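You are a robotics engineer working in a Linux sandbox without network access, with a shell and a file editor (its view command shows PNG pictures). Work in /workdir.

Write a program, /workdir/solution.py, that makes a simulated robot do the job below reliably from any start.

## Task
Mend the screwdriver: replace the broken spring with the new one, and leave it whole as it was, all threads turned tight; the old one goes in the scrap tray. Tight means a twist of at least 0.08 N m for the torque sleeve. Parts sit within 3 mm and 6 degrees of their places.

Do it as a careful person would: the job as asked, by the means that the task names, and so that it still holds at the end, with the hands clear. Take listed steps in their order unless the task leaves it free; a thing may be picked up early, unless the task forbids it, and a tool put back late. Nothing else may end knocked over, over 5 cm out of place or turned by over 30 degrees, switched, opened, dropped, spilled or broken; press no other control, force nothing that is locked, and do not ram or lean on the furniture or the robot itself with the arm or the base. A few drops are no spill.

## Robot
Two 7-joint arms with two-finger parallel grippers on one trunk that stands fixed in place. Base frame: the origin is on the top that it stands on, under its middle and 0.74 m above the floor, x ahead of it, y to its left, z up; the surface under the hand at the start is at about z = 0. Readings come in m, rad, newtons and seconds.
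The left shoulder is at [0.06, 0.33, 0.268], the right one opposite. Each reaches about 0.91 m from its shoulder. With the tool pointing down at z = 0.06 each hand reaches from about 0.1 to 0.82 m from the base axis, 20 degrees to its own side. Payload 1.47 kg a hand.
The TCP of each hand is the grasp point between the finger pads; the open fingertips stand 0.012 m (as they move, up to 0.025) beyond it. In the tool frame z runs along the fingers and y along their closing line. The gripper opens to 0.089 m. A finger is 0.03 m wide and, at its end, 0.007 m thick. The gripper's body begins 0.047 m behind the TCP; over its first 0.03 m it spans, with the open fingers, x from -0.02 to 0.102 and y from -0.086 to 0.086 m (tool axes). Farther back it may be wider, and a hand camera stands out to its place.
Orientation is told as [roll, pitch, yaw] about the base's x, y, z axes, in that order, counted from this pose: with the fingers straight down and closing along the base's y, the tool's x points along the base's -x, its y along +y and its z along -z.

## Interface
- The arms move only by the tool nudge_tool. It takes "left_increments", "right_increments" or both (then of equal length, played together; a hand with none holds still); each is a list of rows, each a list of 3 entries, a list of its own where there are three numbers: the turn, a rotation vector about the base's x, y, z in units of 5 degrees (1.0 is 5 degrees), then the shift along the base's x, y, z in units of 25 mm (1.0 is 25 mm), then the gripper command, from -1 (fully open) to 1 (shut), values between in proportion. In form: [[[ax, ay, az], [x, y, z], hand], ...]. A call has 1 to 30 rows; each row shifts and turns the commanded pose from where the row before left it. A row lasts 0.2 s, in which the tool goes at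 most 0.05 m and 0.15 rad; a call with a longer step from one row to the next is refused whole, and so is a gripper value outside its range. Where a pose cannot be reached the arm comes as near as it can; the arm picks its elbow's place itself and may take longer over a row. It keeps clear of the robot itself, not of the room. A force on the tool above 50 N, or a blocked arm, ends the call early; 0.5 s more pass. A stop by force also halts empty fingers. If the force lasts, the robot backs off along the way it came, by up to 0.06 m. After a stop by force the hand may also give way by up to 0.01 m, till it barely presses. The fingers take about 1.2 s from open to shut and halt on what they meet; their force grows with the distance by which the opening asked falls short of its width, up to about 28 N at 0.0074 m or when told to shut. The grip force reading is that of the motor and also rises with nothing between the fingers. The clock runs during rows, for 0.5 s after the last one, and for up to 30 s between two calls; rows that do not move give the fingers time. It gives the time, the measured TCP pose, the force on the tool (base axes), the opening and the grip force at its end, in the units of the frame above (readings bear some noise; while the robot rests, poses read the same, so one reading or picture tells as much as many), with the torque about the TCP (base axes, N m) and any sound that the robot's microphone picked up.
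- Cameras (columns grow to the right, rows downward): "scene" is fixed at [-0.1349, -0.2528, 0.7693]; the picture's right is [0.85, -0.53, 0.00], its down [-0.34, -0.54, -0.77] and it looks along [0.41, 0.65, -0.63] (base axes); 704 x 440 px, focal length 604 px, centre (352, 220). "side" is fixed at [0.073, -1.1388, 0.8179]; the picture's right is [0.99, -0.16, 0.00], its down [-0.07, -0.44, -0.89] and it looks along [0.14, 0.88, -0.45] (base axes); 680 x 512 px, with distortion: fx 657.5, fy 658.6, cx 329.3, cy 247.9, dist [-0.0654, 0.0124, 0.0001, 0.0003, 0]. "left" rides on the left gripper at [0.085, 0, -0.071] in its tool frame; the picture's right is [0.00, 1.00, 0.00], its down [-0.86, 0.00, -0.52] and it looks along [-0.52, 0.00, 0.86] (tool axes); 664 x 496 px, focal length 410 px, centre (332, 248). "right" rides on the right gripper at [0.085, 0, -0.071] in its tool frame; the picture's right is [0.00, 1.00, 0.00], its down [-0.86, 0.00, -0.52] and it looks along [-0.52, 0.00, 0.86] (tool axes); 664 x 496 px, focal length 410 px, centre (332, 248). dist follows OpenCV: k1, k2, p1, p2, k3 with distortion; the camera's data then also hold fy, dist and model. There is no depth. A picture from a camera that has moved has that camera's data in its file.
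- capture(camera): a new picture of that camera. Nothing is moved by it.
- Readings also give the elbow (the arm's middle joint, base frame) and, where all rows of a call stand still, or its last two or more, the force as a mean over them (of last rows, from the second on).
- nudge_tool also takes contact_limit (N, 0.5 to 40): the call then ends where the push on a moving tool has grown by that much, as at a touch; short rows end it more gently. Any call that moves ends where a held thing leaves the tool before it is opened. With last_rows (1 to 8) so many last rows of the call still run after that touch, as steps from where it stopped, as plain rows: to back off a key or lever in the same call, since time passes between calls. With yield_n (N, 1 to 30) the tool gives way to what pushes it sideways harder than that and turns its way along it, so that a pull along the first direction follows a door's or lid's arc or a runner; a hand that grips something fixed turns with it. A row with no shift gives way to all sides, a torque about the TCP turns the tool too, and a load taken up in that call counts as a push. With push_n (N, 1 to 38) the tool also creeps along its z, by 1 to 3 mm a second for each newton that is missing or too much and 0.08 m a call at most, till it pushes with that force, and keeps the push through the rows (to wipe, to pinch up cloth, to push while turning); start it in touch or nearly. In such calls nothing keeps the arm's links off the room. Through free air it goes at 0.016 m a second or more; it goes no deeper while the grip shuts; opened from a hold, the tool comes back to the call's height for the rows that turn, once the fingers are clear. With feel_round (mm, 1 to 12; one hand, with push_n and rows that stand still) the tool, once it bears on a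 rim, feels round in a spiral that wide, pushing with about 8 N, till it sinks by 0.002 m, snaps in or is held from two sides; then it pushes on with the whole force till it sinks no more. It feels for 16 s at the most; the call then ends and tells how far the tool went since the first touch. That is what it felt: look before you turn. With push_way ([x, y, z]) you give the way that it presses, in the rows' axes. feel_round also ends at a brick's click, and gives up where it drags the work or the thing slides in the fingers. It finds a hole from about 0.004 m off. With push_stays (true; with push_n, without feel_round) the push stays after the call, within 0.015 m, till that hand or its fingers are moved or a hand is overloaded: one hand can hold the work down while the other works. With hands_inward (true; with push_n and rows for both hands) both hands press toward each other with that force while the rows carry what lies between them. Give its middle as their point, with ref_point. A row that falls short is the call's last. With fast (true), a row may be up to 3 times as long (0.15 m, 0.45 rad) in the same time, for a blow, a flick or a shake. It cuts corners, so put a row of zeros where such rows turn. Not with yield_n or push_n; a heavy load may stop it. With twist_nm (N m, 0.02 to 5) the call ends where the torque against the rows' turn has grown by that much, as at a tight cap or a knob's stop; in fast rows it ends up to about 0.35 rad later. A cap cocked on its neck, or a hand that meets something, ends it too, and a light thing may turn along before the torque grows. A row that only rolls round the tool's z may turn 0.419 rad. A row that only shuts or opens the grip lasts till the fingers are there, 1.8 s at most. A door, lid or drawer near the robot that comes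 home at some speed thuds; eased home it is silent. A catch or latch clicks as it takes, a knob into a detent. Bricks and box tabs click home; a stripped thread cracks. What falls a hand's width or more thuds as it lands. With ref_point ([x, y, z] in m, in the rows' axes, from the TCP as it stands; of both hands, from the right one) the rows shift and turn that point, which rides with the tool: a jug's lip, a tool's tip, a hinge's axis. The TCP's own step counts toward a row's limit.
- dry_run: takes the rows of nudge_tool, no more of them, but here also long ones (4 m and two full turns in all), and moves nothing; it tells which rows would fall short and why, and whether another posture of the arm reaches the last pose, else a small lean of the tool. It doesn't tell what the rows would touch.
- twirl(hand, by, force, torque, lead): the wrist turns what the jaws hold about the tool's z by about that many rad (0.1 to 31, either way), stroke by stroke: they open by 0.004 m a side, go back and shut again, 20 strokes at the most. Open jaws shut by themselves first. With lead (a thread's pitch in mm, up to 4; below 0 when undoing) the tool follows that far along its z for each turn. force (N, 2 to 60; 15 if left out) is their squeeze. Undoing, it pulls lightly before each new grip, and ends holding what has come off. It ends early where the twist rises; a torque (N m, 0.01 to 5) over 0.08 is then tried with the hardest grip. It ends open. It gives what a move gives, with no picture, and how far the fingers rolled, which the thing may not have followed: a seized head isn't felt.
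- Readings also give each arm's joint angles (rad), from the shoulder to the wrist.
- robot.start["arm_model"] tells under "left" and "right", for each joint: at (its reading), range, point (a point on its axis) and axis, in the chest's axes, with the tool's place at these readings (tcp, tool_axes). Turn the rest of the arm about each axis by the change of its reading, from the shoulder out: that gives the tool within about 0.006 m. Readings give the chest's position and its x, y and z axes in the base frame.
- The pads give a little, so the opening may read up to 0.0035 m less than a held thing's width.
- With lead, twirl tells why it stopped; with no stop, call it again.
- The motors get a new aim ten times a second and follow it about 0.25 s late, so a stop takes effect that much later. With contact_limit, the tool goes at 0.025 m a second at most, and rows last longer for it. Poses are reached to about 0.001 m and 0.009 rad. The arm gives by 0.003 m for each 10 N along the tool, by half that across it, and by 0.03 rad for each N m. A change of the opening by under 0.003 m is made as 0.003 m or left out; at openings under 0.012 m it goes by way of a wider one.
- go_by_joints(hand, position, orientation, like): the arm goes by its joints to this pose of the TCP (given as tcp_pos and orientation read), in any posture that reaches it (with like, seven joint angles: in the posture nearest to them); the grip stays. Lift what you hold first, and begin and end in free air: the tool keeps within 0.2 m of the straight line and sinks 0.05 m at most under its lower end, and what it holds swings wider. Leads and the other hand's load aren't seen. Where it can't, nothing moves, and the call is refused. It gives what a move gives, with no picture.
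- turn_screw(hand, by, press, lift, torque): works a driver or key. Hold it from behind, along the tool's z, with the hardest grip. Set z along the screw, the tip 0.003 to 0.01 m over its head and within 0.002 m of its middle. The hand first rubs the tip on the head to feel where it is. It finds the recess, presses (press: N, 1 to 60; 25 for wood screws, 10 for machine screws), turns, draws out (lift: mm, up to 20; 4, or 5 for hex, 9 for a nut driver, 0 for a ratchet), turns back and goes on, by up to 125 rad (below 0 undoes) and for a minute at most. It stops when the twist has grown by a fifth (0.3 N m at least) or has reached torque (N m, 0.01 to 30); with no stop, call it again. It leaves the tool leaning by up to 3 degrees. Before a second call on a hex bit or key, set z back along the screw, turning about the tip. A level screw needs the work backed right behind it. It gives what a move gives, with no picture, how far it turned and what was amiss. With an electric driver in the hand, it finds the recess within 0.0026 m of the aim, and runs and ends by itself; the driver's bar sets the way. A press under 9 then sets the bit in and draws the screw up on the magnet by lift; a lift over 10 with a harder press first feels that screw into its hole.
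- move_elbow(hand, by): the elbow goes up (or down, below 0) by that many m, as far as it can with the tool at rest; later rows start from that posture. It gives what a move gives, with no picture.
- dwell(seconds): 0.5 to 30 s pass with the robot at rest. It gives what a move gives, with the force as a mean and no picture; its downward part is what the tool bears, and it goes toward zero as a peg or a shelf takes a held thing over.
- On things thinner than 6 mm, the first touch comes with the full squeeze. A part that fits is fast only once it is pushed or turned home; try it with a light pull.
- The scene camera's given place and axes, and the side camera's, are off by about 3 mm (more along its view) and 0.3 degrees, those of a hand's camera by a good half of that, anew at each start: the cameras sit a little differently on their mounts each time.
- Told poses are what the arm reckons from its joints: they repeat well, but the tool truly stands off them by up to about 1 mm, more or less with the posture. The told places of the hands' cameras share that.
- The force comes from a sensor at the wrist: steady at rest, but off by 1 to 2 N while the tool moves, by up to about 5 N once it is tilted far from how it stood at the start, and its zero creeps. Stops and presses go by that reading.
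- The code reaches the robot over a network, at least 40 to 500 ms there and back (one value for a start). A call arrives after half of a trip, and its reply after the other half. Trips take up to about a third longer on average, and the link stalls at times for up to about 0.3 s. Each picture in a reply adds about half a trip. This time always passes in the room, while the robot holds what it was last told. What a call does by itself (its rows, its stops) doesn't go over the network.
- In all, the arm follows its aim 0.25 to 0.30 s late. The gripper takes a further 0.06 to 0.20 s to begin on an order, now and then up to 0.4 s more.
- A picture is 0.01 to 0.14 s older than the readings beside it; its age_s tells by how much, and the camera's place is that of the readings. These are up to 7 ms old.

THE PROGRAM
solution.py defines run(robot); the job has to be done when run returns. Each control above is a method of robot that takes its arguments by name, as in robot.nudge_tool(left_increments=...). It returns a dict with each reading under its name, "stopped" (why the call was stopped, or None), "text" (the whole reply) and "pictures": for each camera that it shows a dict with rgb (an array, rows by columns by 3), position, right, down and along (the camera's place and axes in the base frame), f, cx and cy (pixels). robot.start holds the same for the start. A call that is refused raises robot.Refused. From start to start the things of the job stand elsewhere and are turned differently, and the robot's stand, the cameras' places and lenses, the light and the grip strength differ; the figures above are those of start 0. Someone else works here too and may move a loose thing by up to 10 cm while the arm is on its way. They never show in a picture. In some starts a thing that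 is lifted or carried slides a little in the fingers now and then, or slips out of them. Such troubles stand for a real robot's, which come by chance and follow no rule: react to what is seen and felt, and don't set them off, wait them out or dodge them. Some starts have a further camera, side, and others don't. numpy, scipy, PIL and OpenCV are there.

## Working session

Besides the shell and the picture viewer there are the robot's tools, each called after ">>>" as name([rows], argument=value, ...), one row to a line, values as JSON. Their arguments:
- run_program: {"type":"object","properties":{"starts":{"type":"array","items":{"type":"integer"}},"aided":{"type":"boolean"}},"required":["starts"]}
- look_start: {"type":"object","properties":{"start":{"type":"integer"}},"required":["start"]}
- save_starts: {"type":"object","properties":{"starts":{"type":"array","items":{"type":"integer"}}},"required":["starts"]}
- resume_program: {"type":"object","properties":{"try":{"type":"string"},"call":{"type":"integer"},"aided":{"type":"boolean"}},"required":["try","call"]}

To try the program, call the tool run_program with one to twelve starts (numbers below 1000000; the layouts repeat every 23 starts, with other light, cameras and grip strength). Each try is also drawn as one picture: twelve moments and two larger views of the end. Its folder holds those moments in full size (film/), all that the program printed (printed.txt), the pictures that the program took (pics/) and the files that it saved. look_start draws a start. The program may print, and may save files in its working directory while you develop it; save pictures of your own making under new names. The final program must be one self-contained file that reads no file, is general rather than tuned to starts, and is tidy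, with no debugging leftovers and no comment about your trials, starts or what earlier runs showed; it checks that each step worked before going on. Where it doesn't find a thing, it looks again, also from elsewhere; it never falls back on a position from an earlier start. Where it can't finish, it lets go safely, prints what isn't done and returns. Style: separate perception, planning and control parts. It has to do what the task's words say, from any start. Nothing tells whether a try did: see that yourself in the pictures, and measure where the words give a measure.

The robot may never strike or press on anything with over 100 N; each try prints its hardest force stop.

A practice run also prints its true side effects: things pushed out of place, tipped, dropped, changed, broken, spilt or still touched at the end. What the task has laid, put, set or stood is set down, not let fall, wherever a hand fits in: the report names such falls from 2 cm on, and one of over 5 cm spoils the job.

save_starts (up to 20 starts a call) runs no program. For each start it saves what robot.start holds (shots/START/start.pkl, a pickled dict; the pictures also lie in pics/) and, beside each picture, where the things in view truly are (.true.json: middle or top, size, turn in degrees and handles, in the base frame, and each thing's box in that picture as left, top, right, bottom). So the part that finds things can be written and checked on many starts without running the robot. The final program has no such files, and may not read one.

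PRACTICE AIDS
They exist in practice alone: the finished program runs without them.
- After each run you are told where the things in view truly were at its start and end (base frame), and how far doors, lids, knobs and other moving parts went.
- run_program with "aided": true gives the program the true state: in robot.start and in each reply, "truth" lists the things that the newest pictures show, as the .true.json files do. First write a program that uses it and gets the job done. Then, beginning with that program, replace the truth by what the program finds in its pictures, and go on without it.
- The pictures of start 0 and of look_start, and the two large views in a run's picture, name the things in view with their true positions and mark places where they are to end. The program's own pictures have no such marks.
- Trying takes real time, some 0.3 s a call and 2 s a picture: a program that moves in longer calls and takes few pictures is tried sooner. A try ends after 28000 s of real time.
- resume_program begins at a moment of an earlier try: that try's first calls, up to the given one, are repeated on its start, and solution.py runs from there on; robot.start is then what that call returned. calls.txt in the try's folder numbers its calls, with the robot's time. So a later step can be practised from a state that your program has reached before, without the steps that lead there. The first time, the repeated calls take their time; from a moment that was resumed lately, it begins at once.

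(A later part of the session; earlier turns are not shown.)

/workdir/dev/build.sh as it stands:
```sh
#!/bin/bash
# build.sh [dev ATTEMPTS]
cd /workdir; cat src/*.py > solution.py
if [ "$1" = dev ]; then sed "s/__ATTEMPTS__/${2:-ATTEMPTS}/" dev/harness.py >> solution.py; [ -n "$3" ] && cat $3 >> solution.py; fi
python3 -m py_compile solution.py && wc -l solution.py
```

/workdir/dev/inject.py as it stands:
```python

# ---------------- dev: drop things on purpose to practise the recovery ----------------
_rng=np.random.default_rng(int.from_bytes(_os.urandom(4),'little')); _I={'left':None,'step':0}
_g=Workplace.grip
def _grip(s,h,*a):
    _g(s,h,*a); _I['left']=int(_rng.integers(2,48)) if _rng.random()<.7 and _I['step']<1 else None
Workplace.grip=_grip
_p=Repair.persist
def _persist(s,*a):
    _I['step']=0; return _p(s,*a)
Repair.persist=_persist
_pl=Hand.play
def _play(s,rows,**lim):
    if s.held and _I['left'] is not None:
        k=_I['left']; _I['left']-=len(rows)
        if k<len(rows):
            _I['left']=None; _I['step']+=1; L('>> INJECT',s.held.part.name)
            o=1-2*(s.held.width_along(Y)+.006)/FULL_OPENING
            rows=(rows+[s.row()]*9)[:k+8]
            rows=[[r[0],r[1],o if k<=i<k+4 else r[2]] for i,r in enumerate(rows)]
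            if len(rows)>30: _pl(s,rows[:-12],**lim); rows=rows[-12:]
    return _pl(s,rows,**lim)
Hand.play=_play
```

```bash
cd /workdir && cat src/d_control.py dev/harness.py dev/rec.py
```

```text
# =============================================================================
# Control
# =============================================================================

ROWS_PER_CALL = 30
TOUCH = 3.0             # N
STROKE = 1.0            # the wrist rolls this far to either side
SLEEVE_GRIP = SLEEVE.diameter - 0.01
STILL = np.zeros(3)


class Mishap(Exception):
    """A step did not go as planned."""


class NoWay(Mishap):
    """A hand cannot get to where it is wanted."""


class Hand:
    """Moves one arm and its gripper, and keeps track of what it holds."""

    def __init__(self, robot, name):
        self.robot, self.name, self.readings = robot, name, robot.start
        self.arm = Arm(robot.start, name)
        self.asked_opening = FULL_OPENING
        self.mount_error = np.zeros(3)
        self.held = None    # a placing in the tool frame

    def reading(self, what):
        return np.array(self.readings[f"{self.name}_{what}"], float)

    @property
    def pose(self):
        rotation = Rotation.from_euler("xyz", self.reading("orientation")).as_matrix()
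        return Pose(self.reading("tcp_pos"), rotation @ FINGERS_DOWN)

    @property
    def joints(self):
        return self.reading("joint angles")

    @property
    def contorted(self):
        return abs(self.joints[2]) > 2.0

    def look(self):
        return View(self.robot.capture(camera=self.name)["pictures"][self.name], self.pose, self.mount_error)

    def grips(self, held):
        return -0.004 < self.reading("finger_gap") - held.width_along(Y) < 0.002

    # ---- Rows

    def row(self, rotation=STILL, shift=STILL):
        return [(np.degrees(rotation) / 5).tolist(), (shift / 0.025).tolist(),
                1 - 2 * self.asked_opening / FULL_OPENING]

    def grip_row(self, opening):
        self.asked_opening = opening
        return self.row()

    def roll_rows(self, angle, step=0.4):
        count = max(1, int(np.ceil(abs(angle) / step - 0.01)))
        return [self.row(rotation=UP * angle / count)] * count

    def rows_along(self, poses):
        poses = [self.pose] + poses
        return [self.row(turn_between(a.axes, b.axes), b.pos - a.pos) for a, b in zip(poses, poses[1:])]

    def play(self, rows, **limits):
        """Run the rows; tells whether they ran to their end."""
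        for first in range(0, len(rows), ROWS_PER_CALL):
            increments = {f"{self.name}_increments": rows[first:first + ROWS_PER_CALL]}
            self.readings = self.robot.nudge_tool(**increments, **limits)
            if self.held and not self.grips(self.held):
                lost = self.held.part
                self.let_go()
                raise Mishap(f"the {lost.name} slipped out of the fingers")
            if self.readings["stopped"]:
                return False
        return True

    # ---- Moves

    def can_follow(self, poses):
        stride = 1 + len(poses) // ROWS_PER_CALL
        rows = self.rows_along(poses[::-stride][::-1])
        try:
            return "every row is in reach" in self.robot.dry_run(**{f"{self.name}_increments": rows})["text"]
        except self.robot.Refused:
            return False

    def follow(self, poses):
        if not self.play(self.rows_along(poses)) or not self.pose.is_near(poses[-1]):
            raise Mishap(f"the {self.name} arm was held up on its way")

    def straighten(self):
        """Bring the elbow into its usual place; for high, free air only."""
        posture = self.arm.posture(self.pose)
        if posture is not None and np.abs(posture - self.joints).max() > 0.2:
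            self.readings = self.robot.go_by_joints(
                hand=self.name, position=self.pose.pos.tolist(),
                orientation=self.reading("orientation").tolist(), like=posture.tolist())

    def glide(self, goal):
        """Straight to the goal, through free air."""
        start = self.pose
        shares = eased(np.linalg.norm(goal.pos - start.pos), np.linalg.norm(turn_between(start.axes, goal.axes)))
        self.follow([start.toward(goal, share) for share in shares[:-1]] + [goal])

    def creep(self, goal, step=0.005):
        """Slowly toward the goal; tells whether it got there without touching anything."""
        start = self.pose
        count = 1 + int(np.linalg.norm(goal.pos - start.pos) / step)
        poses = [start.toward(goal, share) for share in np.linspace(0, 1, count + 1)[1:]]
        return self.play(self.rows_along(poses), contact_limit=TOUCH)

    def feel_down(self, goal):
        """Sink onto the goal in short legs; tells how far above it something was touched, or None."""
        for height in (0.06, 0.042, 0.01, -0.005):
            if self.pose.pos[2] > goal.pos[2] + height + 0.002:
                if not self.creep(goal.shifted(UP * height), 0.005 if height > 0 else 0.002):
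                    return self.pose.pos[2] - goal.pos[2]
        return None

    def set_opening(self, opening):
        self.play([self.grip_row(opening), self.row()])

    def let_go(self):
        held, self.held = self.held, None
        self.set_opening(held.width_along(Y) + NARROW)

    def lifting_force(self):
        self.play([self.row()] * 3)
        return -self.reading("mean force")[2]

    # ---- Turning the sleeve; `seat` is the pose that grips it in the middle of a stroke

    def begin_stroke(self, seat, roll):
        """Open, roll to one end of the stroke and centre there."""
        swing = roll - wrap(self.pose.side - seat.side)
        self.play([self.grip_row(SLEEVE.diameter + NARROW)] + self.roll_rows(swing))
        if np.linalg.norm(self.pose.pos - seat.pos) > 0.001:
            self.glide(Pose(seat.pos, turn(UP * roll) @ seat.axes))

    def stroke(self, seat, sense, step=0.4, **limits):
        """Grip the sleeve and turn it, anticlockwise for a positive sense; tells whether it went all the way."""
        self.begin_stroke(seat, -sense * STROKE)
        return self.play([self.grip_row(SLEEVE_GRIP)] + self.roll_rows(2 * sense * STROKE, step), **limits)

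    def cinch(self, seat, twist):
        """Turn the sleeve clockwise bit by bit; tells whether it came to resist with this twist."""
        self.begin_stroke(seat, STROKE)
        at_rest = self.reading("moment")[2]
        self.set_opening(SLEEVE_GRIP)
        for row in self.roll_rows(-2 * STROKE, 0.08):
            self.play([row])
            if self.reading("moment")[2] - at_rest >= twist:
                return True
        return False

    def comes_loose(self):
        """Whether what is gripped follows a light pull."""
        start, at_rest = self.pose, self.lifting_force()
        self.play([self.row(shift=UP * 0.0008)] * 2)
        loose = self.lifting_force() - at_rest < 1.8
        if not loose:
            self.glide(start)
        return loose


# ---------------- dev harness ----------------
import builtins as _b, pickle as _pk, time as _t, traceback as _tb, os as _os
_log=open('log.txt','w'); _S={'n':0,'t':0,'truth':{},'views':0}
def L(*a): _b.print(f"[{_S['n']:3d} {_S['t']:6.1f}]",*a,file=_log,flush=True)
def mm(v): return '('+','.join(f'{x*1e3:.1f}' for x in np.atleast_1d(v))+')'
def pl(p): return None if p is None else f"{p.part.name} {mm(p.centre)} ax{np.round(p.axis,2).tolist()}"
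class Spy:
    def __init__(s,r): s.r=r; s.start=r.start; s.Refused=r.Refused
    def __getattr__(s,k):
        def f(**kw):
            _S['n']+=1
            try: o=getattr(s.r,k)(**kw)
            except s.r.Refused as e: L(k,'REFUSED',e); raise
            _S['t']=o.get('time',_S['t'])
            if k=='capture':
                tr=o.get('truth',[]); _S['truth']={t['name']:t for t in tr}
                L('capture',kw['camera'],[(t['name'][:6],t.get('centre',t.get('top')),t.get('tilt')) for t in tr if t['name'][:4] in('torq','thru','brok','new ')])
            elif k=='dry_run':
                if 'every row is in reach' not in o['text']: L('DRY',o['text'][:300].replace('\n',' '))
            else:
                h='left' if 'left_increments' in kw or kw.get('hand')=='left' else 'right'
                P=Pose(np.array(o[h+'_tcp_pos']),Rotation.from_euler('xyz',o[h+'_orientation']).as_matrix()@FINGERS_DOWN)
                ex=[(a,str(v)[:110]) for a,v in o.items() if not a.startswith(('left','right','chest','stopped')) and a not in('time','text','pictures','truth','arm_model')]
                L(h[0],len(kw.get(h+'_increments',[])),mm(P.pos),f's{P.side:.2f} t{P.tilt:.2f}','F',o.get(h+'_mean force',o[h+'_force']),'Mz',o[h+'_moment'][2],'g',o[h+'_finger_gap'],'q',np.round(o[h+'_joint angles'],1).tolist(),('STOP '+o['stopped'][10:110]) if o['stopped'] else '',ex or '')
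            return o
        return f
def _wrap(owner,name,show):
    g=owner if isinstance(owner,dict) else None
    f=g[name] if g else getattr(owner,name)
    def w(*a,**k):
        if show is None: L('>>',name,[x.name if isinstance(x,(Part,Hand)) else x for x in a if isinstance(x,(Part,Hand,str))])
        try: r=f(*a,**k)
        except Mishap as e:
            if not getattr(e,'told',0): e.told=1; L('!! MISHAP in',name,e)
            raise
        if show: L('  ',name,'->',show(r,*a))
        return r
    if g: g[name]=w
    else: setattr(owner,name,w)
def _err(r,part):
    t=_S['truth'].get(part.name); d=_S.pop('doubt',[])
    return f"{pl(r) or part.name+' None'} doubt {[round(1e3*x,2) for x in d[:1]+sorted(d[1:])[:1]]}"+(f" err {mm(r.centre-t['centre'])}" if r and t else '')
_d=fit_placing
def fit_placing(tr,p):
    r=_d(tr,p); _S.setdefault('doubt',[]).append(r[1]); return r
_vi=View.__init__
def _vinit(s,picture,tool=None,mount_error=np.zeros(3)):
    _vi(s,picture,tool,mount_error); s.n=_S['n']
    _os.makedirs('v',exist_ok=True)
    if s.n: _pk.dump((dict(picture,rgb=cv2.imencode('.png',np.asarray(picture['rgb']))[1]),tool and (tool.pos,tool.axes),mount_error,_S['truth']),open(f'v/{s.n:03d}.pkl','wb'))
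View.__init__=_vinit
_calls=[]
def _rec(kind,r,views,part,*rest):
    _calls.append((kind,[v.n for v in views],part.name,rest,r and (r.centre,r.axis))); _pk.dump(_calls,open('percep.pkl','wb'))
    return _err(r,part)
_wrap(globals(),'confirm_part',lambda r,v,g,*a:_rec('confirm',r,[v],g.part,g.centre,g.axis))
_wrap(globals(),'recognise_part',lambda r,v,p,s,f:_rec('recognise',r[0],v,p,s,f)+f' D={r[1]:.2f}')
_wrap(globals(),'likely_spots',lambda r,*a:[mm(x[:2]) for x in r])
_wrap(globals(),'centre_on_band',lambda r,*a:r and (mm(r[0]),mm(r[1])))
_wrap(globals(),'find_screwdriver',lambda r,*a:r is not None and mm(r))
for _n in('find_tray','find_leaflet','find_holder'): _wrap(globals(),_n,lambda r,*a:r and (mm(r.pos),round(np.degrees(heading(r.axes[:,0])))))
_wrap(Hand,'feel_down',lambda r,*a:r if r is None else mm(r))
_wrap(globals(),'looks_vacant',lambda r,*a:r)
_wrap(Hand,'cinch',lambda r,*a:r)
_wrap(Hand,'comes_loose',lambda r,*a:r)
_wrap(Workplace,'grip',lambda r,s,h,*a:pl(h.held))
for _n in('persist',): _wrap(Repair,_n,None)
for _n in('pick_up','set_down','rearrange','inspect','overview','fetch','tidy_hands','spot_part'): _wrap(Workplace,_n,None)
for _n in('slip_over_spindle','centre_on_sleeve','tighten','unscrew','fit','scrap','take_off'): _wrap(Repair,_n,None)
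_wrap(Workplace,'travel',lambda r,s,h,*a:f"polar {np.round(h.arm.to_polar(r.pose),2).tolist()} cpu {_t.process_time():.0f}")
ATTEMPTS=__ATTEMPTS__
def print(s):
    if not s.startswith('While'): _b.print(s[:60])
_run=run
def run(robot):
    try: _run(Spy(robot))
    except Exception: L(_tb.format_exc()); _b.print(_tb.format_exc()[-600:])
"""rec.py RUNGLOB: one line per mishap with what followed"""
import sys,glob,re
for d in sorted(x for g in sys.argv[1].split(',') for x in glob.glob('/workdir/runs/'+g)):
    out=[];cur=None;last=''
    for l in open(d+'/log.txt'):
        m=re.match(r'\[\s*(\d+)\s+([\d.]+)\] (.*)',l)
        if not m: continue
        n,t,s=int(m[1]),float(m[2]),m[3].strip()
        if re.match(r'[lr] \d+ ',s): last=s[0]+re.sub(r'\.\d','',s.split()[2])
        if 'INJECT' in s: out.append('inj')
        if 'MISHAP' in s: out.append(f"\n   #{n} {s.split(' ',4)[4][4:][:38]} @{last}")
        if s.startswith('recognise_part') and any('#' in o for o in out):
            k=re.search(r'\((.*?)\) ax\[(.*?)\]',s);D=s.split('D=')[-1]
            if k:
                z=float(k[2].split(',')[2]);o=re.sub(r'\.\d','',k[1]).rsplit(',',1)[0]+('U' if z>.7 else 'D' if z<-.7 else 'L')+D[:3]
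            else: o='x'
            out.append(o)
        if s.startswith('>> rearrange'): out.append('RE')
        if s.startswith('>> overview'): out.append('OV')
        if s.startswith('>> persist'): out.append('|')
        if 'passed its limit' in s or 'Traceback' in s or 'REFUSED' in s: out.append(f'!!#{n}'+s[-60:])
    print(d.split('/')[-1],' '.join(out))
```

```bash
cd /workdir && cat src/b_perception.py
```

```text
# =============================================================================
# Perception
# =============================================================================

# Middle and half width of the hue in degrees, least saturation, least chroma.
COLOURS = {
    "blue": (228, 17, 0.45, 0.035),
    "yellow": (47, 14, 0.48, 0.06),
    "orange": (38, 14, 0.45, 0.09),
    "rust": (19, 12, 0.42, 0.03),
    "red": (0, 10, 0.25, 0.04),
    "teal": (196, 15, 0.45, 0.04),
}

CELL = 0.003
GRID = np.stack(np.meshgrid(np.arange(-0.1, 0.7, CELL), np.arange(-0.8, 0.8, CELL), 0.0,
                            indexing="ij"), axis=-1)[:, :, 0]
COMPASS = np.array([level(angle)[:2] for angle in np.linspace(0, 2 * np.pi, 40, endpoint=False)])


def on_grid(chart, points):
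    """Look up a chart of the bench at these points."""
    cells = np.rint((np.asarray(points)[..., :2] - GRID[0, 0, :2]) / CELL).astype(int)
    return chart[cells[..., 0].clip(0, chart.shape[0] - 1), cells[..., 1].clip(0, chart.shape[1] - 1)]


def grid_distance(point):
    return np.linalg.norm(GRID[..., :2] - point[:2], axis=-1)


def depth_within(mask):
    """For each pixel of a region, its distance from the region's border."""
    return cv2.distanceTransform(mask.astype(np.uint8), cv2.DIST_L2, 5)


def room_within(chart):
    return CELL * depth_within(chart)


def disc(radius):
    return cv2.getStructuringElement(cv2.MORPH_ELLIPSE, (2 * int(round(radius)) + 1,) * 2)


def largest_region(mask):
    count, labels, stats, _ = cv2.connectedComponentsWithStats(mask.astype(np.uint8), connectivity=4)
    return labels == 1 + np.argmax(stats[1:, cv2.CC_STAT_AREA]) if count > 1 else labels > 0


def convex_cover(mask):
    cover = np.zeros(mask.shape, np.uint8)
    if mask.any():
        cv2.fillConvexPoly(cover, cv2.convexHull(cv2.findNonZero(mask.astype(np.uint8))), 1)
    return cover > 0


def pixels_of(mask):
    return np.argwhere(mask)[:, ::-1].astype(float)


def extent(pixels):
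    """How far a shape reaches in each direction of the picture: its convex outline."""
    return (pixels @ COMPASS.T).max(axis=0)


class View:
    """A picture with its camera."""

    def __init__(self, picture, tool=None, mount_error=np.zeros(3)):
        self.rgb = cv2.GaussianBlur(np.asarray(picture["rgb"], np.float32) / 255, (0, 0), 0.7)
        self.tool = tool
        self.pos = np.array(picture["position"], float) + (tool.axes @ mount_error if tool else 0.0)
        self.axes = Rotation.from_matrix(
            np.column_stack([picture[key] for key in ("right", "down", "along")])).as_matrix()
        self.focal = np.array([picture["f"], picture.get("fy", picture["f"])])
        self.centre = np.array([picture["cx"], picture["cy"]]) - 0.5
        self.radial = np.array(picture.get("dist", [0.0, 0.0]))[:2]
        self._masks = {}

    def _stretch(self, flat):
        square = np.minimum((flat ** 2).sum(axis=-1, keepdims=True), 2.0)
        return 1 + self.radial[0] * square + self.radial[1] * square ** 2

    def project(self, points):
        local = (points - self.pos) @ self.axes
        flat = local[..., :2] / np.maximum(local[..., 2:], 1e-3)
        return flat * self._stretch(flat) * self.focal + self.centre

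    def rays(self, pixels):
        flat = bent = (pixels - self.centre) / self.focal
        for _ in range(3):
            flat = bent / self._stretch(flat)
        return unit(np.concatenate([flat, np.ones_like(flat[..., :1])], axis=-1)) @ self.axes.T

    def on_plane(self, pixels, z):
        rays = self.rays(pixels)
        return self.pos + rays * (z - self.pos[2]) / np.minimum(rays[..., 2:], -1e-3)

    def scale(self, point):
        """Pixels per metre at this point."""
        return self.focal[0] / max((point - self.pos) @ self.axes[:, 2], 0.02)

    def shows(self, points):
        pixels = self.project(points)
        return bool(np.all((pixels > 1) & (pixels < np.array(self.rgb.shape[1::-1]) - 2)))

    def sample(self, image, points, outside=0.0):
        pixels = self.project(points)
        return map_coordinates(np.asarray(image, np.float32), [pixels[..., 1], pixels[..., 0]],
                               order=1, cval=outside)

    def silhouette(self, points, margin=0.0):
        mask = np.zeros(self.rgb.shape[:2], np.uint8)
        hull = cv2.convexHull(np.rint(self.project(points)).clip(-5000, 5000).astype(np.int32))
        cv2.fillConvexPoly(mask, hull, 1)
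        if margin:
            cv2.polylines(mask, [hull], True, 1, 1 + int(2 * margin * self.scale(points.mean(axis=0))))
        return mask > 0

    @cached_property
    def hsv(self):
        return np.moveaxis(cv2.cvtColor(self.rgb, cv2.COLOR_RGB2HSV), -1, 0)

    @cached_property
    def grey_level(self):
        """The brightness of the bench: the darker share of what has no colour."""
        _, saturation, value = self.hsv
        greys = value[(saturation < 0.25) & (value > 0.35 * np.percentile(value, 90))]
        return float(np.percentile(greys, 35)) if greys.size else 0.5

    def mask(self, colour):
        if colour not in self._masks:
            hue, saturation, value = self.hsv
            if colour == "black":
                found = (value < 0.55 * self.grey_level) & (saturation * value < 0.07)
            else:
                middle, spread, least_saturation, least_chroma = COLOURS[colour]
                found = ((np.abs((hue - middle + 180) % 360 - 180) < spread)
                         & (saturation > least_saturation) & (saturation * value > least_chroma))
            self._masks[colour] = found
        return self._masks[colour]


# ---- The workplace ----------------------------------------------------------


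def facing_side(view, spots, radius, heights, angles):
    """Points on the camera's side of upright cylinders that stand at these spots."""
    bearing = np.arctan2(view.pos[1] - spots[:, 1], view.pos[0] - spots[:, 0])[:, None] + np.array(angles)
    x, y = spots[:, :1] + radius * np.cos(bearing), spots[:, 1:2] + radius * np.sin(bearing)
    return np.concatenate([np.stack([x, y, np.full_like(x, z)], axis=-1) for z in heights], axis=1)


def find_screwdriver(views):
    """The spot where an orange band sits between a teal body and a black sleeve, or None."""
    band = SLEEVE_TIGHT + BAND_ABOVE_FOOT

    def share(view, mask, spots, heights, angles, radius=SLEEVE.radius):
        return view.sample(mask, facing_side(view, spots, radius, heights, angles)).mean(axis=1)

    def likeness(view, spots):
        body = share(view, view.mask("teal"), spots, (0.06, 0.08, 0.1, 0.12, 0.13), (-0.7, 0, 0.7))
        beside_body = share(view, view.mask("teal"), spots, (0.06, 0.08), (-1.5, 1.5), 0.04)
        sleeve = share(view, view.mask("black"), spots, (0.168, 0.178, 0.188), (-0.9, 0, 0.9))
        return (body - 0.8 * beside_body).clip(0) * sleeve

    best, best_score = None, 0.2
    for view in views:
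        spots = view.on_plane(pixels_of(view.mask("orange")), band)
        spots = spots[(spots[:, 0] > 0) & (np.linalg.norm(spots, axis=1) < 0.9)] * (1, 1, 0)
        if not len(spots):
            continue
        spots += SLEEVE.radius * unit(spots - at_height(view.pos, 0.0))
        orange = cv2.dilate(view.mask("orange").astype(np.uint8), disc(1))
        scores = likeness(view, spots) * share(view, orange, spots, (band,), np.linspace(-1, 1, 7))
        scores *= sum(likeness(other, spots) for other in views)
        if scores.max() > best_score:
            best, best_score = spots[scores.argmax()], scores.max()
    return best


def bare_bench(view):
    """Chart of where this view shows the empty bench: its largest plain grey region."""
    brightness = np.log(cv2.GaussianBlur(view.rgb.mean(axis=2), (0, 0), 1.2) + 0.05)
    slope = np.hypot(*np.gradient(brightness))
    plain = (slope < 0.018) & (cv2.blur(view.hsv[1], (5, 5)) < 0.25) & ~view.mask("black")
    region = largest_region(cv2.morphologyEx(plain.astype(np.uint8), cv2.MORPH_OPEN, disc(2)))
    region = cv2.morphologyEx(region.astype(np.uint8), cv2.MORPH_CLOSE, disc(2))
    return view.sample(cv2.dilate(region, disc(2)), GRID) > 0.5


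def looks_vacant(view, spot, part, in_tray, holding=False):
    """Whether only the bench or the tray's floor shows where the part would stand, but for the held part itself."""
    area = GRID[grid_distance(spot) < part.radius + 0.006] + UP * spot[2]
    empty = view.sample(view.mask("red"), area) > 0.5 if in_tray else on_grid(bare_bench(view), area)
    if holding:
        empty |= view.sample(depth_within(~view.mask(part.colour)), area) < 0.006 * view.scale(spot)
    return empty.mean() > 0.75


def find_leaflet(views, bare):
    """The middle of the leaflet's foot edge, with x toward its back, or None."""
    paper, seen = np.zeros((2,) + bare.shape, np.float32)
    for view in views:
        red, _, blue = np.moveaxis(cv2.GaussianBlur(view.rgb, (0, 0), 1.0) + 0.02, -1, 0)
        creaminess = np.where(view.hsv[1] < 0.35, np.log(red) + 3 * np.log(red / blue), -9.0)
        chart = view.sample(creaminess, GRID, np.nan)
        shown = ~np.isnan(chart)
        if (shown & bare).any():
            paper += shown & (chart > np.median(chart[shown & bare]) + 0.35)
            seen += shown & (view.sample(view.mask("black"), GRID) < 0.5)
    paper = (paper / np.maximum(seen, 1)).clip(0, 1)
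    half = int(LEAFLET_SIZE[1] / 2 / CELL) + 8
    steps = CELL * np.stack(np.mgrid[-half:half + 1, -half:half + 1], axis=-1)
    best, best_score = None, 0.3
    for facing in np.radians(np.arange(-50, 51, 1.5)):
        behind, along = steps @ level(facing)[:2], steps @ level(facing + np.pi / 2)[:2]
        edge = np.clip(behind / CELL, -1, 1) * (np.abs(behind) < 0.014) * (np.abs(along) < LEAFLET_SIZE[1] / 2)
        scores = cv2.filter2D(paper, -1, (edge / edge.clip(0).sum()).astype(np.float32))
        if scores.max() > best_score:
            best_score = scores.max()
            best = Pose(GRID.reshape(-1, 3)[scores.argmax()], turn(UP * facing))
    return best


def find_holder(spot, bare):
    """The holder's square plate round this spot, turned so that it covers the least bare bench."""
    corners = np.array([[x, y, 0.0] for x in np.linspace(-1, 1, 31) for y in np.linspace(-1, 1, 31)])
    poses = [Pose(at_height(spot, 0.0), turn(UP * angle)) for angle in np.radians(np.arange(-45, 45, 1.5))]
    return min(poses, key=lambda pose: on_grid(bare, pose.to_world(corners * (PLATE_HALF + 0.008))).sum())


def tray_outline(tray):
    rounding = 0.012
    rim = np.c_[np.sign(COMPASS.round(6)) * (TRAY_HALF[:2] - rounding) + rounding * COMPASS, np.zeros(len(COMPASS))]
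    return tray.to_world(np.vstack([rim, rim + 2 * TRAY_HALF[2] * UP]))


def find_tray(views):
    """The red tray's pose, from the view in which its outline fits best, or None."""
    best, best_misfit = None, 0.004
    for view in views:
        pixels = pixels_of(largest_region(view.mask("red")))
        if len(pixels) < 200:
            continue
        outline, middle = extent(pixels) + 0.5, view.on_plane(pixels.mean(axis=0), TRAY_HALF[2])

        def tray(values):
            return Pose(at_height(values, 0.0), turn(UP * values[2]))

        for angle in np.radians([0, 45, 90, 135]):
            fit = least_squares(lambda values: extent(view.project(tray_outline(tray(values)))) - outline,
                                [middle[0], middle[1], angle], loss="cauchy", f_scale=2.0,
                                x_scale=[0.01, 0.01, 0.2], max_nfev=30)
            misfit = np.percentile(np.abs(fit.fun), 70) / view.scale(middle)
            if misfit < best_misfit:
                best, best_misfit = tray(fit.x), misfit
    return best


# ---- The parts --------------------------------------------------------------

GREATEST_DOUBT = 0.1     # the misfit that is allowed, as a share of a part's radius
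FRINGE = 0.0012          # blur and light make a patch of colour this much wider or narrower


def band_rays(view, placing, margin):
    """Rays to the sleeve's orange band, sought near this placing, or None."""
    zone = placing.rims() if margin > 0.01 else placing.circle(BAND_ABOVE_FOOT, BAND_RADIUS)
    scale = view.scale(placing.centre)
    deep_in_black = depth_within(view.mask("black")) > 0.008 * scale
    beside_sleeve = depth_within(~deep_in_black) < 1 + 0.012 * scale
    pixels = pixels_of(view.mask("orange") & view.silhouette(zone, margin) & beside_sleeve)
    return view.rays(pixels[::1 + len(pixels) // 200]) if len(pixels) >= 25 else None


def band_misfit(eye, rays, placing):
    """By how much each ray misses the band's middle line, on the side that faces the eye."""
    band = placing.circle(BAND_ABOVE_FOOT, BAND_RADIUS, 72)
    spokes = unit(band - band.mean(axis=0))
    sights = unit(band - eye)
    facing = (spokes * sights).sum(axis=1) < 0.1
    band, sights = band[facing], sights[facing]
    nearest = (rays @ sights.T).argmax(axis=1)
    across = unit(np.cross(sights, np.cross(placing.axis, spokes[facing])))[nearest]
    misses = (rays - sights[nearest]) * np.linalg.norm(band - eye, axis=1)[nearest, None]
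    sideways = (misses * across).sum(axis=1)
    beyond_end = (np.linalg.norm(misses - sideways[:, None] * across, axis=1) - 0.001).clip(0)
    return np.copysign(np.hypot(sideways, beyond_end), sideways)


def centre_on_band(views, spot):
    """From views of the tight sleeve round the tool's axis: its spot and the camera's mounting error."""
    sleeve = Placing.standing(SLEEVE, spot, SLEEVE_TIGHT)
    sights = [(view, band_rays(view, sleeve, 0.008)) for view in views]
    if any(rays is None for _, rays in sights):
        return None

    def misfit(values):
        placing = Placing.standing(SLEEVE, spot[:2] + values[:2], SLEEVE_TIGHT)
        misses = [band_misfit(view.pos + view.tool.axes @ values[2:], rays, placing) for view, rays in sights]
        return np.concatenate(misses + [values[2:] * 0.5])

    fit = least_squares(lambda mm: 1e3 * misfit(mm / 1e3), np.zeros(5), loss="soft_l1", f_scale=1.5)
    if np.median(np.abs(fit.fun)) > 1.2:
        return None
    return at_height(spot[:2] + fit.x[:2] / 1e3, 0.0), fit.x[2:] / 1e3


def outline_near(view, guess, margin):
    """The convex outline of a patch of the part's colour that lies wholly near the guess, or None."""
    scale, zone = view.scale(guess.centre), view.silhouette(guess.rims(), margin).astype(np.uint8)
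    mask = view.mask("black") | view.mask("orange") if guess.part is SLEEVE else view.mask(guess.part.colour)
    mask = cv2.morphologyEx(cv2.morphologyEx(mask * zone, cv2.MORPH_CLOSE, disc(1)), cv2.MORPH_OPEN, disc(1))
    patch = largest_region(cv2.dilate(mask, disc(1 + 0.001 * scale))) & (mask > 0)
    if patch.sum() < 0.6 * (guess.part.radius * scale) ** 2:
        return None
    if guess.part is SLEEVE:    # its shadow is as dark, but has no sharp edge
        patch &= (view.hsv[2] < 0.68 * cv2.dilate(view.hsv[2], disc(3))) | view.mask("orange")
    if not patch.any() or not cv2.erode(zone, disc(2))[patch].all():
        return None
    return extent(pixels_of(patch)) + 0.3


class Trace:
    """What one view shows of a part near a guess: its outline and, of the sleeve, the band."""

    def __init__(self, view, guess, margin):
        between_fingers = np.linalg.norm(guess.centre - view.tool.pos) < 0.04
        partly_hidden = between_fingers or guess.lowest > 0.02
        self.view = view
        self.free_sides = COMPASS[:, 1] < (-0.5 if between_fingers else 0.4 if partly_hidden else np.inf)
        self.rays = band_rays(view, guess, margin) if guess.part is SLEEVE else None
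        self.outline = None if guess.part is SLEEVE and partly_hidden else outline_near(view, guess, margin)

    def __bool__(self):
        return self.outline is not None or self.rays is not None

    def misses(self, placing):
        """For each thing shown, by how much its points miss this placing."""
        if self.outline is not None:
            rounding = placing.part.rounding
            core = extent(self.view.project(placing.rims(inset=rounding)))
            misses = (core - self.outline)[self.free_sides] / self.view.scale(placing.centre) + rounding
            yield misses - (np.median(misses).clip(-FRINGE, FRINGE) if self.free_sides.all() else 0.0)
        if self.rays is not None:
            yield 0.5 * band_misfit(self.view.pos, self.rays, placing)


def fit_placing(traces, guess):
    """Shift the guess at its height, and turn it if it lies, till it fits the traces.

    Returns the placing and by how much the traces typically miss it.  Views after the first get a small shift
    of their own, as cameras are never quite where they are told to be.
    """
    def placing(values, view=0):
        shift = values[1:3] + (values[1 + 2 * view:3 + 2 * view] if view else 0.0)
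        swing = values[0] / 20 if guess.lying else 0.0
        return Placing(guess.part, guess.centre + at_height(shift / 1e3, 0.0), turn(UP * swing) @ guess.axis)

    def misses(values):
        return [miss for view, trace in enumerate(traces) for miss in trace.misses(placing(values, view))]

    def residuals(values):
        return np.concatenate([1e3 * miss for miss in misses(values)] + [0.01 * values[:1], 0.3 * values[3:]])

    values = np.zeros(1 + 2 * len(traces))
    for loss in ("soft_l1", "cauchy"):
        values = least_squares(residuals, values, loss=loss, f_scale=0.5, max_nfev=20, xtol=1e-3).x
    values[3:] = values[3:].clip(-4, 4)
    return placing(values), float(np.mean([np.percentile(np.abs(miss), 70) for miss in misses(values)]))


def confirm_part(view, guess, margin=0.009):
    """The part's exact placing if the view shows it about as guessed, else None."""
    trace = Trace(view, guess, margin)
    if not trace:
        return None
    placing, doubt = fit_placing([trace], guess)
    fits = doubt < GREATEST_DOUBT * guess.part.radius and apart(placing.centre, guess.centre) < margin
    return placing if fits else None


def find_on_spindle(view, part, spindle):
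    """The placing of a part that rests on its seat, or has caught further up the spindle, else None."""
    for foot in np.arange(part.seat, BIT_TIP - 0.005, 0.006):
        guess = Placing.standing(part, spindle, foot)
        seen = confirm_part(view, guess)
        if seen and apart(seen.centre, spindle) < 0.004:
            return guess
    return None


def recognise_part(views, part, spot, floor):
    """How all these views show the part near the spot: standing, lying or upside down.

    Returns the placing, or None, and the doubt about it, which is under 1 for a clear sight.
    """
    guesses = [Placing.standing(part, spot, floor)]
    traces = [Trace(view, guesses[0], 0.03) for view in views]
    if not all(traces) or part is SLEEVE and all(trace.rays is None for trace in traces):
        return None, np.inf
    if part is SLEEVE:
        guesses.append(replace(guesses[0], axis=-UP))
    for angle in np.arange(0, 2 * np.pi if part is SLEEVE else np.pi, np.pi / 4):
        guesses.append(Placing(part, at_height(spot, floor + part.radius), level(angle)))
    placing, doubt = min((fit_placing(traces, guess) for guess in guesses), key=lambda fit: fit[1])
    return placing, doubt / (GREATEST_DOUBT * part.radius)


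def likely_spots(views, part, region):
    """Spots of the region that show a patch of the part's colour and size, the likeliest first."""
    core = disc(0.8 * part.radius / CELL).astype(np.float32)
    reach = np.hypot(part.radius, part.height / 2)
    steps = CELL * np.hypot(*np.mgrid[-25:26, -25:26])
    surround = ((steps > 1.6 * reach) & (steps < 1.6 * reach + 0.012)).astype(np.float32)
    scores, vacant = np.zeros((2,) + region.shape, np.float32)
    for view in views:
        chart = view.sample(view.mask(part.colour), GRID + UP * part.height / 2)
        patch = cv2.filter2D(chart, -1, core / core.sum()) - 2 * cv2.filter2D(chart, -1, surround / surround.sum())
        scores += patch.clip(0) * region
        if view.tool:
            vacant = np.maximum(vacant, bare_bench(view))
    scores *= 1 - cv2.filter2D(vacant, -1, core / core.sum()) ** 2
    spots = []
    while scores.max() > 0.25 and len(spots) < 4:
        spots.append(GRID.reshape(-1, 3)[scores.argmax()])
        scores[grid_distance(spots[-1]) < 2.5 * reach] = 0
    return spots
```

```bash
cd /workdir && bash dev/build.sh dev 6 dev/inject.py
```

```text
1865 solution.py
```

>>> run_program(starts=[23,24,25,27,29,31,33,35], aided=true)

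```text
start 23: the program ran to its end; ended at 855 s after 408 calls; force stops 0; side effects: none; picture: runs/016_start23/film.png
truly, at the start (base frame, m): new spring middle [0.177, 0.221, 0.01], turned 125.0 degrees; torque sleeve middle [0.2, 0.31, 0.174], turned -90.0 degrees; scrap tray top [0.18, 0.47, 0.004], turned -90.0 degrees; clutch leaflet middle [0.445, 0.241, 0.133], turned -74.0 degrees; purple and green fan jig middle [0.349, -0.113, 0.031], turned -90.0 degrees
truly, at the end (base frame, m): new spring middle [0.2, 0.309, 0.174], turned 170.0 degrees; torque sleeve middle [0.2, 0.31, 0.174], turned -88.0 degrees; broken spring middle [0.179, 0.468, 0.014], turned -42.0 degrees; scrap tray top [0.18, 0.47, 0.004], turned -90.0 degrees; purple and green fan jig middle [0.349, -0.113, 0.031], turned -90.0 degrees; ageing supply middle [0.33, -0.335, 0.038], turned -90.0 degrees; channel chart middle [0.541, -0.335, 0.133], turned -90.0 degrees; narrow white plug middle [0.201, -0.157, 0.005], turned -90.0 degrees; wide red plug middle [0.202, -0.244, 0.005], turned -90.0 degrees; wide white plug middle [0.202, -0.109, 0.005], turned -90.0 degrees
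The screwdriver is mended.

start 24: the program ran to its end; ended at 829 s after 449 calls; force stops 0; side effects: cl old was dropped, not set down; picture: runs/016_start24/film.png
truly, at the start (base frame, m): new spring middle [0.053, 0.18, 0.01], turned -43.0 degrees; torque sleeve middle [0.2, 0.31, 0.174], turned -90.0 degrees; scrap tray top [0.18, 0.47, 0.004], turned -90.0 degrees; purple and green fan jig middle [0.349, -0.113, 0.031], turned -90.0 degrees
truly, at the end (base frame, m): new spring middle [0.2, 0.31, 0.174], turned 10.0 degrees; thrust ring middle [0.2, 0.31, 0.189], turned 43.0 degrees; torque sleeve middle [0.2, 0.31, 0.174], turned -52.0 degrees; broken spring middle [0.123, 0.398, 0.01], turned 81.0 degrees; scrap tray top [0.18, 0.47, 0.004], turned -90.0 degrees; purple and green fan jig middle [0.349, -0.113, 0.031], turned -90.0 degrees; ageing supply middle [0.33, -0.335, 0.038], turned -90.0 degrees; channel chart middle [0.541, -0.335, 0.133], turned -90.0 degrees; narrow white plug middle [0.201, -0.157, 0.005], turned -90.0 degrees; wide red plug middle [0.202, -0.244, 0.005], turned -90.0 degrees; wide white plug middle [0.202, -0.109, 0.005], turned -90.0 degrees
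Not done: put the broken spring in the scrap tray.

start 25: the program ran to its end; ended at 1022 s after 461 calls; force stops 0; side effects: none; picture: runs/016_start25/film.png
truly, at the start (base frame, m): new spring middle [0.13, 0.249, 0.01], turned -85.0 degrees; torque sleeve middle [0.2, 0.31, 0.174], turned -90.0 degrees; scrap tray top [0.18, 0.47, 0.004], turned -90.0 degrees; clutch leaflet middle [0.442, 0.226, 0.133], turned -80.0 degrees; purple and green fan jig middle [0.349, -0.113, 0.031], turned -90.0 degrees; cordless screwdriver middle [0.2, 0.31, 0.114], turned -90.0 degrees; wide white plug middle [0.202, -0.109, 0.005], turned -90.0 degrees
truly, at the end (base frame, m): new spring middle [0.201, 0.31, 0.174], turned 95.0 degrees; thrust ring middle [0.201, 0.31, 0.189], turned -88.0 degrees; torque sleeve middle [0.2, 0.31, 0.174], turned -101.0 degrees; broken spring middle [0.177, 0.47, 0.014], turned -43.0 degrees; scrap tray top [0.18, 0.47, 0.004], turned -90.0 degrees; purple and green fan jig middle [0.349, -0.113, 0.031], turned -90.0 degrees; ageing supply middle [0.33, -0.335, 0.038], turned -90.0 degrees; channel chart middle [0.541, -0.335, 0.133], turned -90.0 degrees; narrow white plug middle [0.201, -0.156, 0.005], turned -90.0 degrees; wide red plug middle [0.202, -0.243, 0.005], turned -90.0 degrees; wide white plug middle [0.202, -0.109, 0.005], turned -90.0 degrees
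The screwdriver is mended.

start 27: the program ran to its end; ended at 557 s after 305 calls; force stops 0; side effects: none; picture: runs/016_start27/film.png
truly, at the start (base frame, m): new spring middle [0.272, 0.147, 0.01], turned -5.0 degrees; torque sleeve middle [0.2, 0.31, 0.174], turned -90.0 degrees; scrap tray top [0.18, 0.47, 0.004], turned -90.0 degrees; purple and green fan jig middle [0.349, -0.113, 0.031], turned -90.0 degrees; clutch leaflet middle [0.491, 0.308, 0.133], turned -93.0 degrees
truly, at the end (base frame, m): new spring middle [0.2, 0.312, 0.174], turned 25.0 degrees; thrust ring middle [0.2, 0.31, 0.189], turned -73.0 degrees; torque sleeve middle [0.199, 0.306, 0.197], turned -85.0 degrees; broken spring middle [0.177, 0.468, 0.014], turned 5.0 degrees; scrap tray top [0.18, 0.47, 0.004], turned -90.0 degrees; purple and green fan jig middle [0.349, -0.113, 0.031], turned -90.0 degrees; ageing supply middle [0.33, -0.335, 0.038], turned -90.0 degrees; channel chart middle [0.541, -0.335, 0.133], turned -90.0 degrees; narrow white plug middle [0.201, -0.157, 0.005], turned -90.0 degrees; wide red plug middle [0.202, -0.244, 0.005], turned -90.0 degrees; wide white plug middle [0.202, -0.109, 0.005], turned -90.0 degrees
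Not done: fit the torque sleeve; tighten the torque sleeve.

start 29: the program ran to its end; ended at 1134 s after 555 calls; force stops 0; side effects: none; picture: runs/016_start29/film.png
truly, at the start (base frame, m): new spring middle [0.158, 0.249, 0.01], turned 8.0 degrees; torque sleeve middle [0.2, 0.31, 0.174], turned -90.0 degrees; scrap tray top [0.18, 0.47, 0.004], turned -90.0 degrees; clutch leaflet middle [0.452, 0.214, 0.133], turned -86.0 degrees; purple and green fan jig middle [0.349, -0.113, 0.031], turned -90.0 degrees
truly, at the end (base frame, m): thrust ring middle [0.2, 0.31, 0.189], turned -90.0 degrees; torque sleeve middle [0.2, 0.31, 0.174], turned -117.0 degrees; broken spring middle [0.186, 0.469, 0.014], turned 18.0 degrees; scrap tray top [0.18, 0.47, 0.004], turned -90.0 degrees; purple and green fan jig middle [0.349, -0.113, 0.031], turned -90.0 degrees; ageing supply middle [0.33, -0.335, 0.038], turned -90.0 degrees; channel chart middle [0.541, -0.335, 0.133], turned -90.0 degrees; narrow white plug middle [0.201, -0.156, 0.005], turned -90.0 degrees; wide red plug middle [0.202, -0.243, 0.005], turned -90.0 degrees; wide white plug middle [0.202, -0.109, 0.005], turned -90.0 degrees
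The screwdriver is mended.

start 31: the program ran to its end; ended at 858 s after 437 calls; force stops 0; side effects: none; picture: runs/016_start31/film.png
truly, at the start (base frame, m): new spring middle [0.054, 0.215, 0.01], turned -34.0 degrees; torque sleeve middle [0.2, 0.31, 0.174], turned -90.0 degrees; scrap tray top [0.18, 0.47, 0.004], turned -90.0 degrees; purple and green fan jig middle [0.349, -0.113, 0.031], turned -90.0 degrees
truly, at the end (base frame, m): thrust ring middle [0.2, 0.31, 0.189], turned -80.0 degrees; torque sleeve middle [0.2, 0.31, 0.174], turned 8.0 degrees; broken spring middle [0.153, 0.449, 0.014], turned -54.0 degrees; scrap tray top [0.18, 0.47, 0.004], turned -90.0 degrees; purple and green fan jig middle [0.349, -0.113, 0.031], turned -90.0 degrees; ageing supply middle [0.33, -0.335, 0.038], turned -90.0 degrees; channel chart middle [0.541, -0.335, 0.133], turned -90.0 degrees; narrow white plug middle [0.201, -0.156, 0.005], turned -90.0 degrees; wide red plug middle [0.202, -0.243, 0.005], turned -90.0 degrees; wide white plug middle [0.202, -0.109, 0.005], turned -90.0 degrees
Not done: put the broken spring in the scrap tray.

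start 33: the program ran to its end; ended at 745 s after 413 calls; force stops 0; side effects: none; picture: runs/016_start33/film.png
truly, at the start (base frame, m): new spring middle [0.239, 0.262, 0.01], turned 84.0 degrees; torque sleeve middle [0.2, 0.36, 0.174], turned -90.0 degrees; scrap tray top [0.18, 0.52, 0.004], turned -90.0 degrees; purple and green fan jig middle [0.349, -0.063, 0.031], turned -90.0 degrees; clutch leaflet middle [0.4, 0.27, 0.133], turned -96.0 degrees; wide white plug middle [0.202, -0.059, 0.005], turned -90.0 degrees; narrow white plug middle [0.201, -0.107, 0.005], turned -90.0 degrees
truly, at the end (base frame, m): new spring middle [0.201, 0.36, 0.174], turned -169.0 degrees; torque sleeve middle [0.2, 0.36, 0.174], turned -98.0 degrees; broken spring middle [0.18, 0.521, 0.014], turned -65.0 degrees; scrap tray top [0.18, 0.52, 0.004], turned -90.0 degrees; ageing supply middle [0.33, -0.285, 0.038], turned -90.0 degrees; channel chart middle [0.541, -0.285, 0.133], turned -90.0 degrees; purple and green fan jig middle [0.349, -0.063, 0.031], turned -90.0 degrees; scrap tray middle [0.18, 0.52, 0.015], turned -90.0 degrees; wide red plug middle [0.202, -0.194, 0.005], turned -90.0 degrees; narrow white plug middle [0.201, -0.107, 0.005], turned -90.0 degrees
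The screwdriver is mended.

start 35: the program ran to its end; ended at 863 s after 448 calls; force stops 0; side effects: cl old was dropped, not set down; picture: runs/016_start35/film.png
truly, at the start (base frame, m): new spring middle [0.22, 0.42, 0.01], turned 73.0 degrees; torque sleeve middle [0.2, 0.36, 0.174], turned -90.0 degrees; scrap tray top [0.18, 0.52, 0.004], turned -90.0 degrees; ageing supply middle [0.33, -0.285, 0.038], turned -90.0 degrees; channel chart middle [0.541, -0.285, 0.133], turned -90.0 degrees; pink and blue fan jig middle [0.349, -0.507, 0.031], turned -90.0 degrees; wide red plug middle [0.202, -0.193, 0.005], turned -90.0 degrees; purple and green fan jig middle [0.349, -0.063, 0.031], turned -90.0 degrees; narrow white plug middle [0.201, -0.106, 0.005], turned -90.0 degrees
truly, at the end (base frame, m): new spring middle [0.199, 0.359, 0.174], turned -6.0 degrees; thrust ring middle [0.2, 0.36, 0.189], turned -150.0 degrees; torque sleeve middle [0.2, 0.36, 0.174], turned 173.0 degrees; broken spring middle [0.178, 0.521, 0.014], turned -58.0 degrees; scrap tray top [0.18, 0.52, 0.004], turned -90.0 degrees; ageing supply middle [0.33, -0.285, 0.038], turned -90.0 degrees; channel chart middle [0.541, -0.285, 0.133], turned -90.0 degrees; purple and green fan jig middle [0.349, -0.063, 0.031], turned -90.0 degrees; scrap tray middle [0.18, 0.52, 0.015], turned -90.0 degrees; wide red plug middle [0.202, -0.193, 0.005], turned -90.0 degrees; narrow white plug middle [0.201, -0.106, 0.005], turned -90.0 degrees
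The screwdriver is mended.
```

```bash
cd /workdir && python3 dev/rec.py '016*'
```

```text
016_start23 | | RE inj 
   #45 new spring slipped out of the fingers @l(158,114,73) OV 163,106U0.2 163,106U0.1 163,106U0.1 | | inj 
   #137 torque sleeve slipped out of the finge @l(236,171,65) OV 236,177U0.4 236,178U0.3 236,178U0.3 | inj 
   #170 thrust ring slipped out of the fingers @l(182,12,36) OV 183,12U0.2 183,12U0.1 183,12U0.1 | | | inj 
   #238 thrust ring slipped out of the fingers @l(219,286,271) OV 248,139U0.1 247,139U0.2 247,139U0.1 | inj 
   #327 torque sleeve does not come to rest on @l(200,309,201) 134,107U0.3 133,106U2.0 133,106U1.2 134,106U0.3 134,106U0.3 134,106U1.1 | |
016_start24 | | RE 
   #40 new spring is not in the fingers @l(54,177,32) OV 105,170U0.2 105,170U0.2 105,170U0.2 RE 160,115U0.2 159,115U0.2 159,115U0.2 | | 238,174U0.2 238,174U0.2 238,174U0.2 | inj 
   #168 thrust ring slipped out of the fingers @l(199,311,263) 188,24U0.1 187,24U0.1 187,24U0.1 | inj 
   #199 broken spring slipped out of the finge @l(190,478,272) OV 122,399L0.2 122,400L0.4 122,400L0.4 RE 
   #223 her hand can get at the broken spring @l(199,311,271) RE 
   #224 her hand can get at the broken spring @l(199,311,271) RE 
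   #225 her hand can get at the broken spring @l(199,311,271) RE 
   #226 her hand can get at the broken spring @l(199,311,271) RE 
   #227 her hand can get at the broken spring @l(199,311,271) | inj 
   #241 new spring slipped out of the fingers @l(198,310,233) | inj 
   #268 thrust ring slipped out of the fingers @l(204,306,271) OV 147,211L0.2 145,210L0.1 145,210L0.1 RE 
   #296 thrust ring slipped out of the fingers @l(145,167,77) OV 142,212L0.1 140,212L0.1 140,212L0.1 RE 
   #329 thrust ring slipped out of the fingers @l(108,102,37) OV 90,95U0.2 90,95U0.1 90,95U0.2 RE 160,115U0.1 159,115U0.1 159,115U0.1 | | |
016_start25 | | RE 
   #59 left hand finds no clear way @l(61,192,142) 
   #67 new spring is not where it was @r(158,211,74) OV 70,214U0.1 70,215U0.1 70,215U0.1 RE inj 128,105U0.2 128,106U0.2 128,106U0.2 | | inj 215,151U0.2 215,151U0.2 215,151U0.2 | inj 
   #216 thrust ring slipped out of the fingers @l(199,311,272) 179,25U0.1 179,25U0.1 179,25U0.1 | | inj 
   #260 new spring slipped out of the fingers @l(128,105,87) OV 133,87L0.1 133,88L0.1 133,88L0.1 RE 142,101U0.1 143,101U0.2 143,101U0.1 | | inj 
   #356 torque sleeve slipped out of the finge @l(199,310,271) OV 243,222D0.1 229,213D0.1 229,230U0.1 RE 159,114U0.2 159,115U0.2 159,115U0.2 | |
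016_start27 | | | | | inj 
   #124 thrust ring slipped out of the fingers @l(217,67,271) OV 246,219U0.1 247,218U0.1 247,218U0.1 | inj 
   #155 broken spring slipped out of the finge @l(201,451,272) | inj 
   #182 new spring slipped out of the fingers @l(250,242,272) OV 268,146U0.2 268,145U0.2 268,145U0.2 | RE inj 
   #235 thrust ring slipped out of the fingers @l(225,96,27) OV 224,96U0.1 223,95U0.1 223,95U0.1 | inj 
   #286 torque sleeve slipped out of the finge @l(198,309,272) 
   #289 fingers met something beside the torqu @l(199,309,232) 
   #292 fingers met something beside the torqu @l(199,309,231) 
   #295 fingers met something beside the torqu @l(199,308,230) 
   #298 fingers met something beside the torqu @l(199,309,231) 
   #301 fingers met something beside the torqu @l(198,309,231) |
016_start29 | | RE inj 
   #45 new spring slipped out of the fingers @l(162,169,289) OV 126,158L0.2 128,158L0.4 128,158L0.3 RE 77,92U0.2 78,92U0.2 78,92U0.2 RE 138,107L0.2 138,108U0.2 138,108U0.2 | | inj 219,156U0.4 219,157U0.3 219,157U0.4 | 183,22U0.1 183,22U0.1 183,22U0.1 | inj 
   #216 broken spring slipped out of the finge @l(181,467,42) OV 158,493L7.2 x 148,493L11. 157,496L8.9 158,490L6.6 156,489L6.7 151,489L9.5 x x x x OV 159,492L5.8 x x 149,483L7.4 157,491L6.6 x x x x x 
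   #305 broken spring is nowhere to be seen @l(244,439,101) OV 148,507U12. x 148,490L8.4 151,492L10. 158,492L2.1 158,492U6.3 156,491L6.1 x x x x OV 149,505L12. 176,507L14. 176,507L16. x 154,489L5.8 155,491L7.4 157,491L9.0 x x x 217,433U3.2 x 
   #393 broken spring is nowhere to be seen @l(193,463,99) OV 153,506L10. 160,491L0.5 159,491L5.1 156,498L6.7 150,495L7.5 156,498L4.4 158,492L12. 156,491L10. 158,491L6.5 156,491L9.0 | | inj 
   #474 thrust ring slipped out of the fingers @l(199,308,220) | | |
016_start31 | | RE inj 
   #46 new spring slipped out of the fingers @l(153,122,74) OV 157,105L0.1 157,105L0.1 157,105L0.1 RE 77,95U0.1 78,95U0.1 78,95U0.1 RE 140,110U0.1 140,110U0.2 140,110U0.1 | | inj 
   #177 torque sleeve slipped out of the finge @l(224,159,119) OV 221,160U0.3 222,160U0.2 222,160U0.3 | 182,26U0.1 182,26U0.1 182,26U0.1 | inj 
   #231 broken spring slipped out of the finge @l(181,472,44) OV 152,449L0.2 153,449L0.3 153,449L0.3 
   #253 left hand finds no clear way @l(188,443,99) 
   #253 left hand finds no clear way @l(188,443,99) 
   #253 left hand finds no clear way @l(188,443,99) 
   #253 left hand finds no clear way @l(188,443,99) 
   #253 left hand finds no clear way @l(188,443,99) | inj 
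   #267 new spring slipped out of the fingers @l(199,310,234) | inj 
   #299 thrust ring slipped out of the fingers @l(199,311,220) | inj 
   #326 torque sleeve slipped out of the finge @l(199,310,272) OV 348,91L0.2 348,91L0.3 348,91L0.3 RE x 138,112U0.2 137,111U0.3 137,111U0.3 | |
016_start33 | | RE | | | inj 
   #138 thrust ring slipped out of the fingers @l(200,360,271) 184,29U0.1 184,28U0.1 184,28U0.1 | | inj 
   #186 new spring slipped out of the fingers @l(219,322,271) OV 202,178U0.2 201,177U0.2 201,177U0.2 RE 131,106U0.2 132,106U0.3 132,106U0.2 | inj 
   #263 thrust ring slipped out of the fingers @l(200,361,221) | inj 
   #320 torque sleeve does not come to rest on @l(200,360,207) 155,116U0.2 155,115U0.2 155,115U0.2 | |
016_start35 | | RE | | inj 
   #124 torque sleeve slipped out of the finge @l(188,25,272) OV 282,87L0.3 281,87L0.3 281,87L0.3 | inj 
   #155 thrust ring slipped out of the fingers @l(252,291,271) 187,24U0.1 187,23U0.1 187,23U0.1 | inj 
   #187 broken spring slipped out of the finge @l(179,521,98) OV 176,527U0.2 176,527U0.2 176,527U0.2 | | 
   #252 thrust ring is not in the fingers @l(188,23,26) OV 172,116U0.1 171,116U0.1 171,116U0.1 | RE 130,105L0.3 x 129,106L0.2 129,106L0.2 RE inj 
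   #329 torque sleeve slipped out of the finge @l(174,119,83) OV x x 172,110L0.3 171,110L0.2 171,110L0.2 RE 
   #367 torque sleeve finds no rest where it w @l(170,130,82) 
   #370 torque sleeve finds no rest where it w @l(220,168,82) 
   #373 torque sleeve finds no rest where it w @l(168,88,81) x 206,75U0.2 206,75U1.9 206,75U1.1 206,75U0.2 206,75U0.2 206,75U1.0 | |
```

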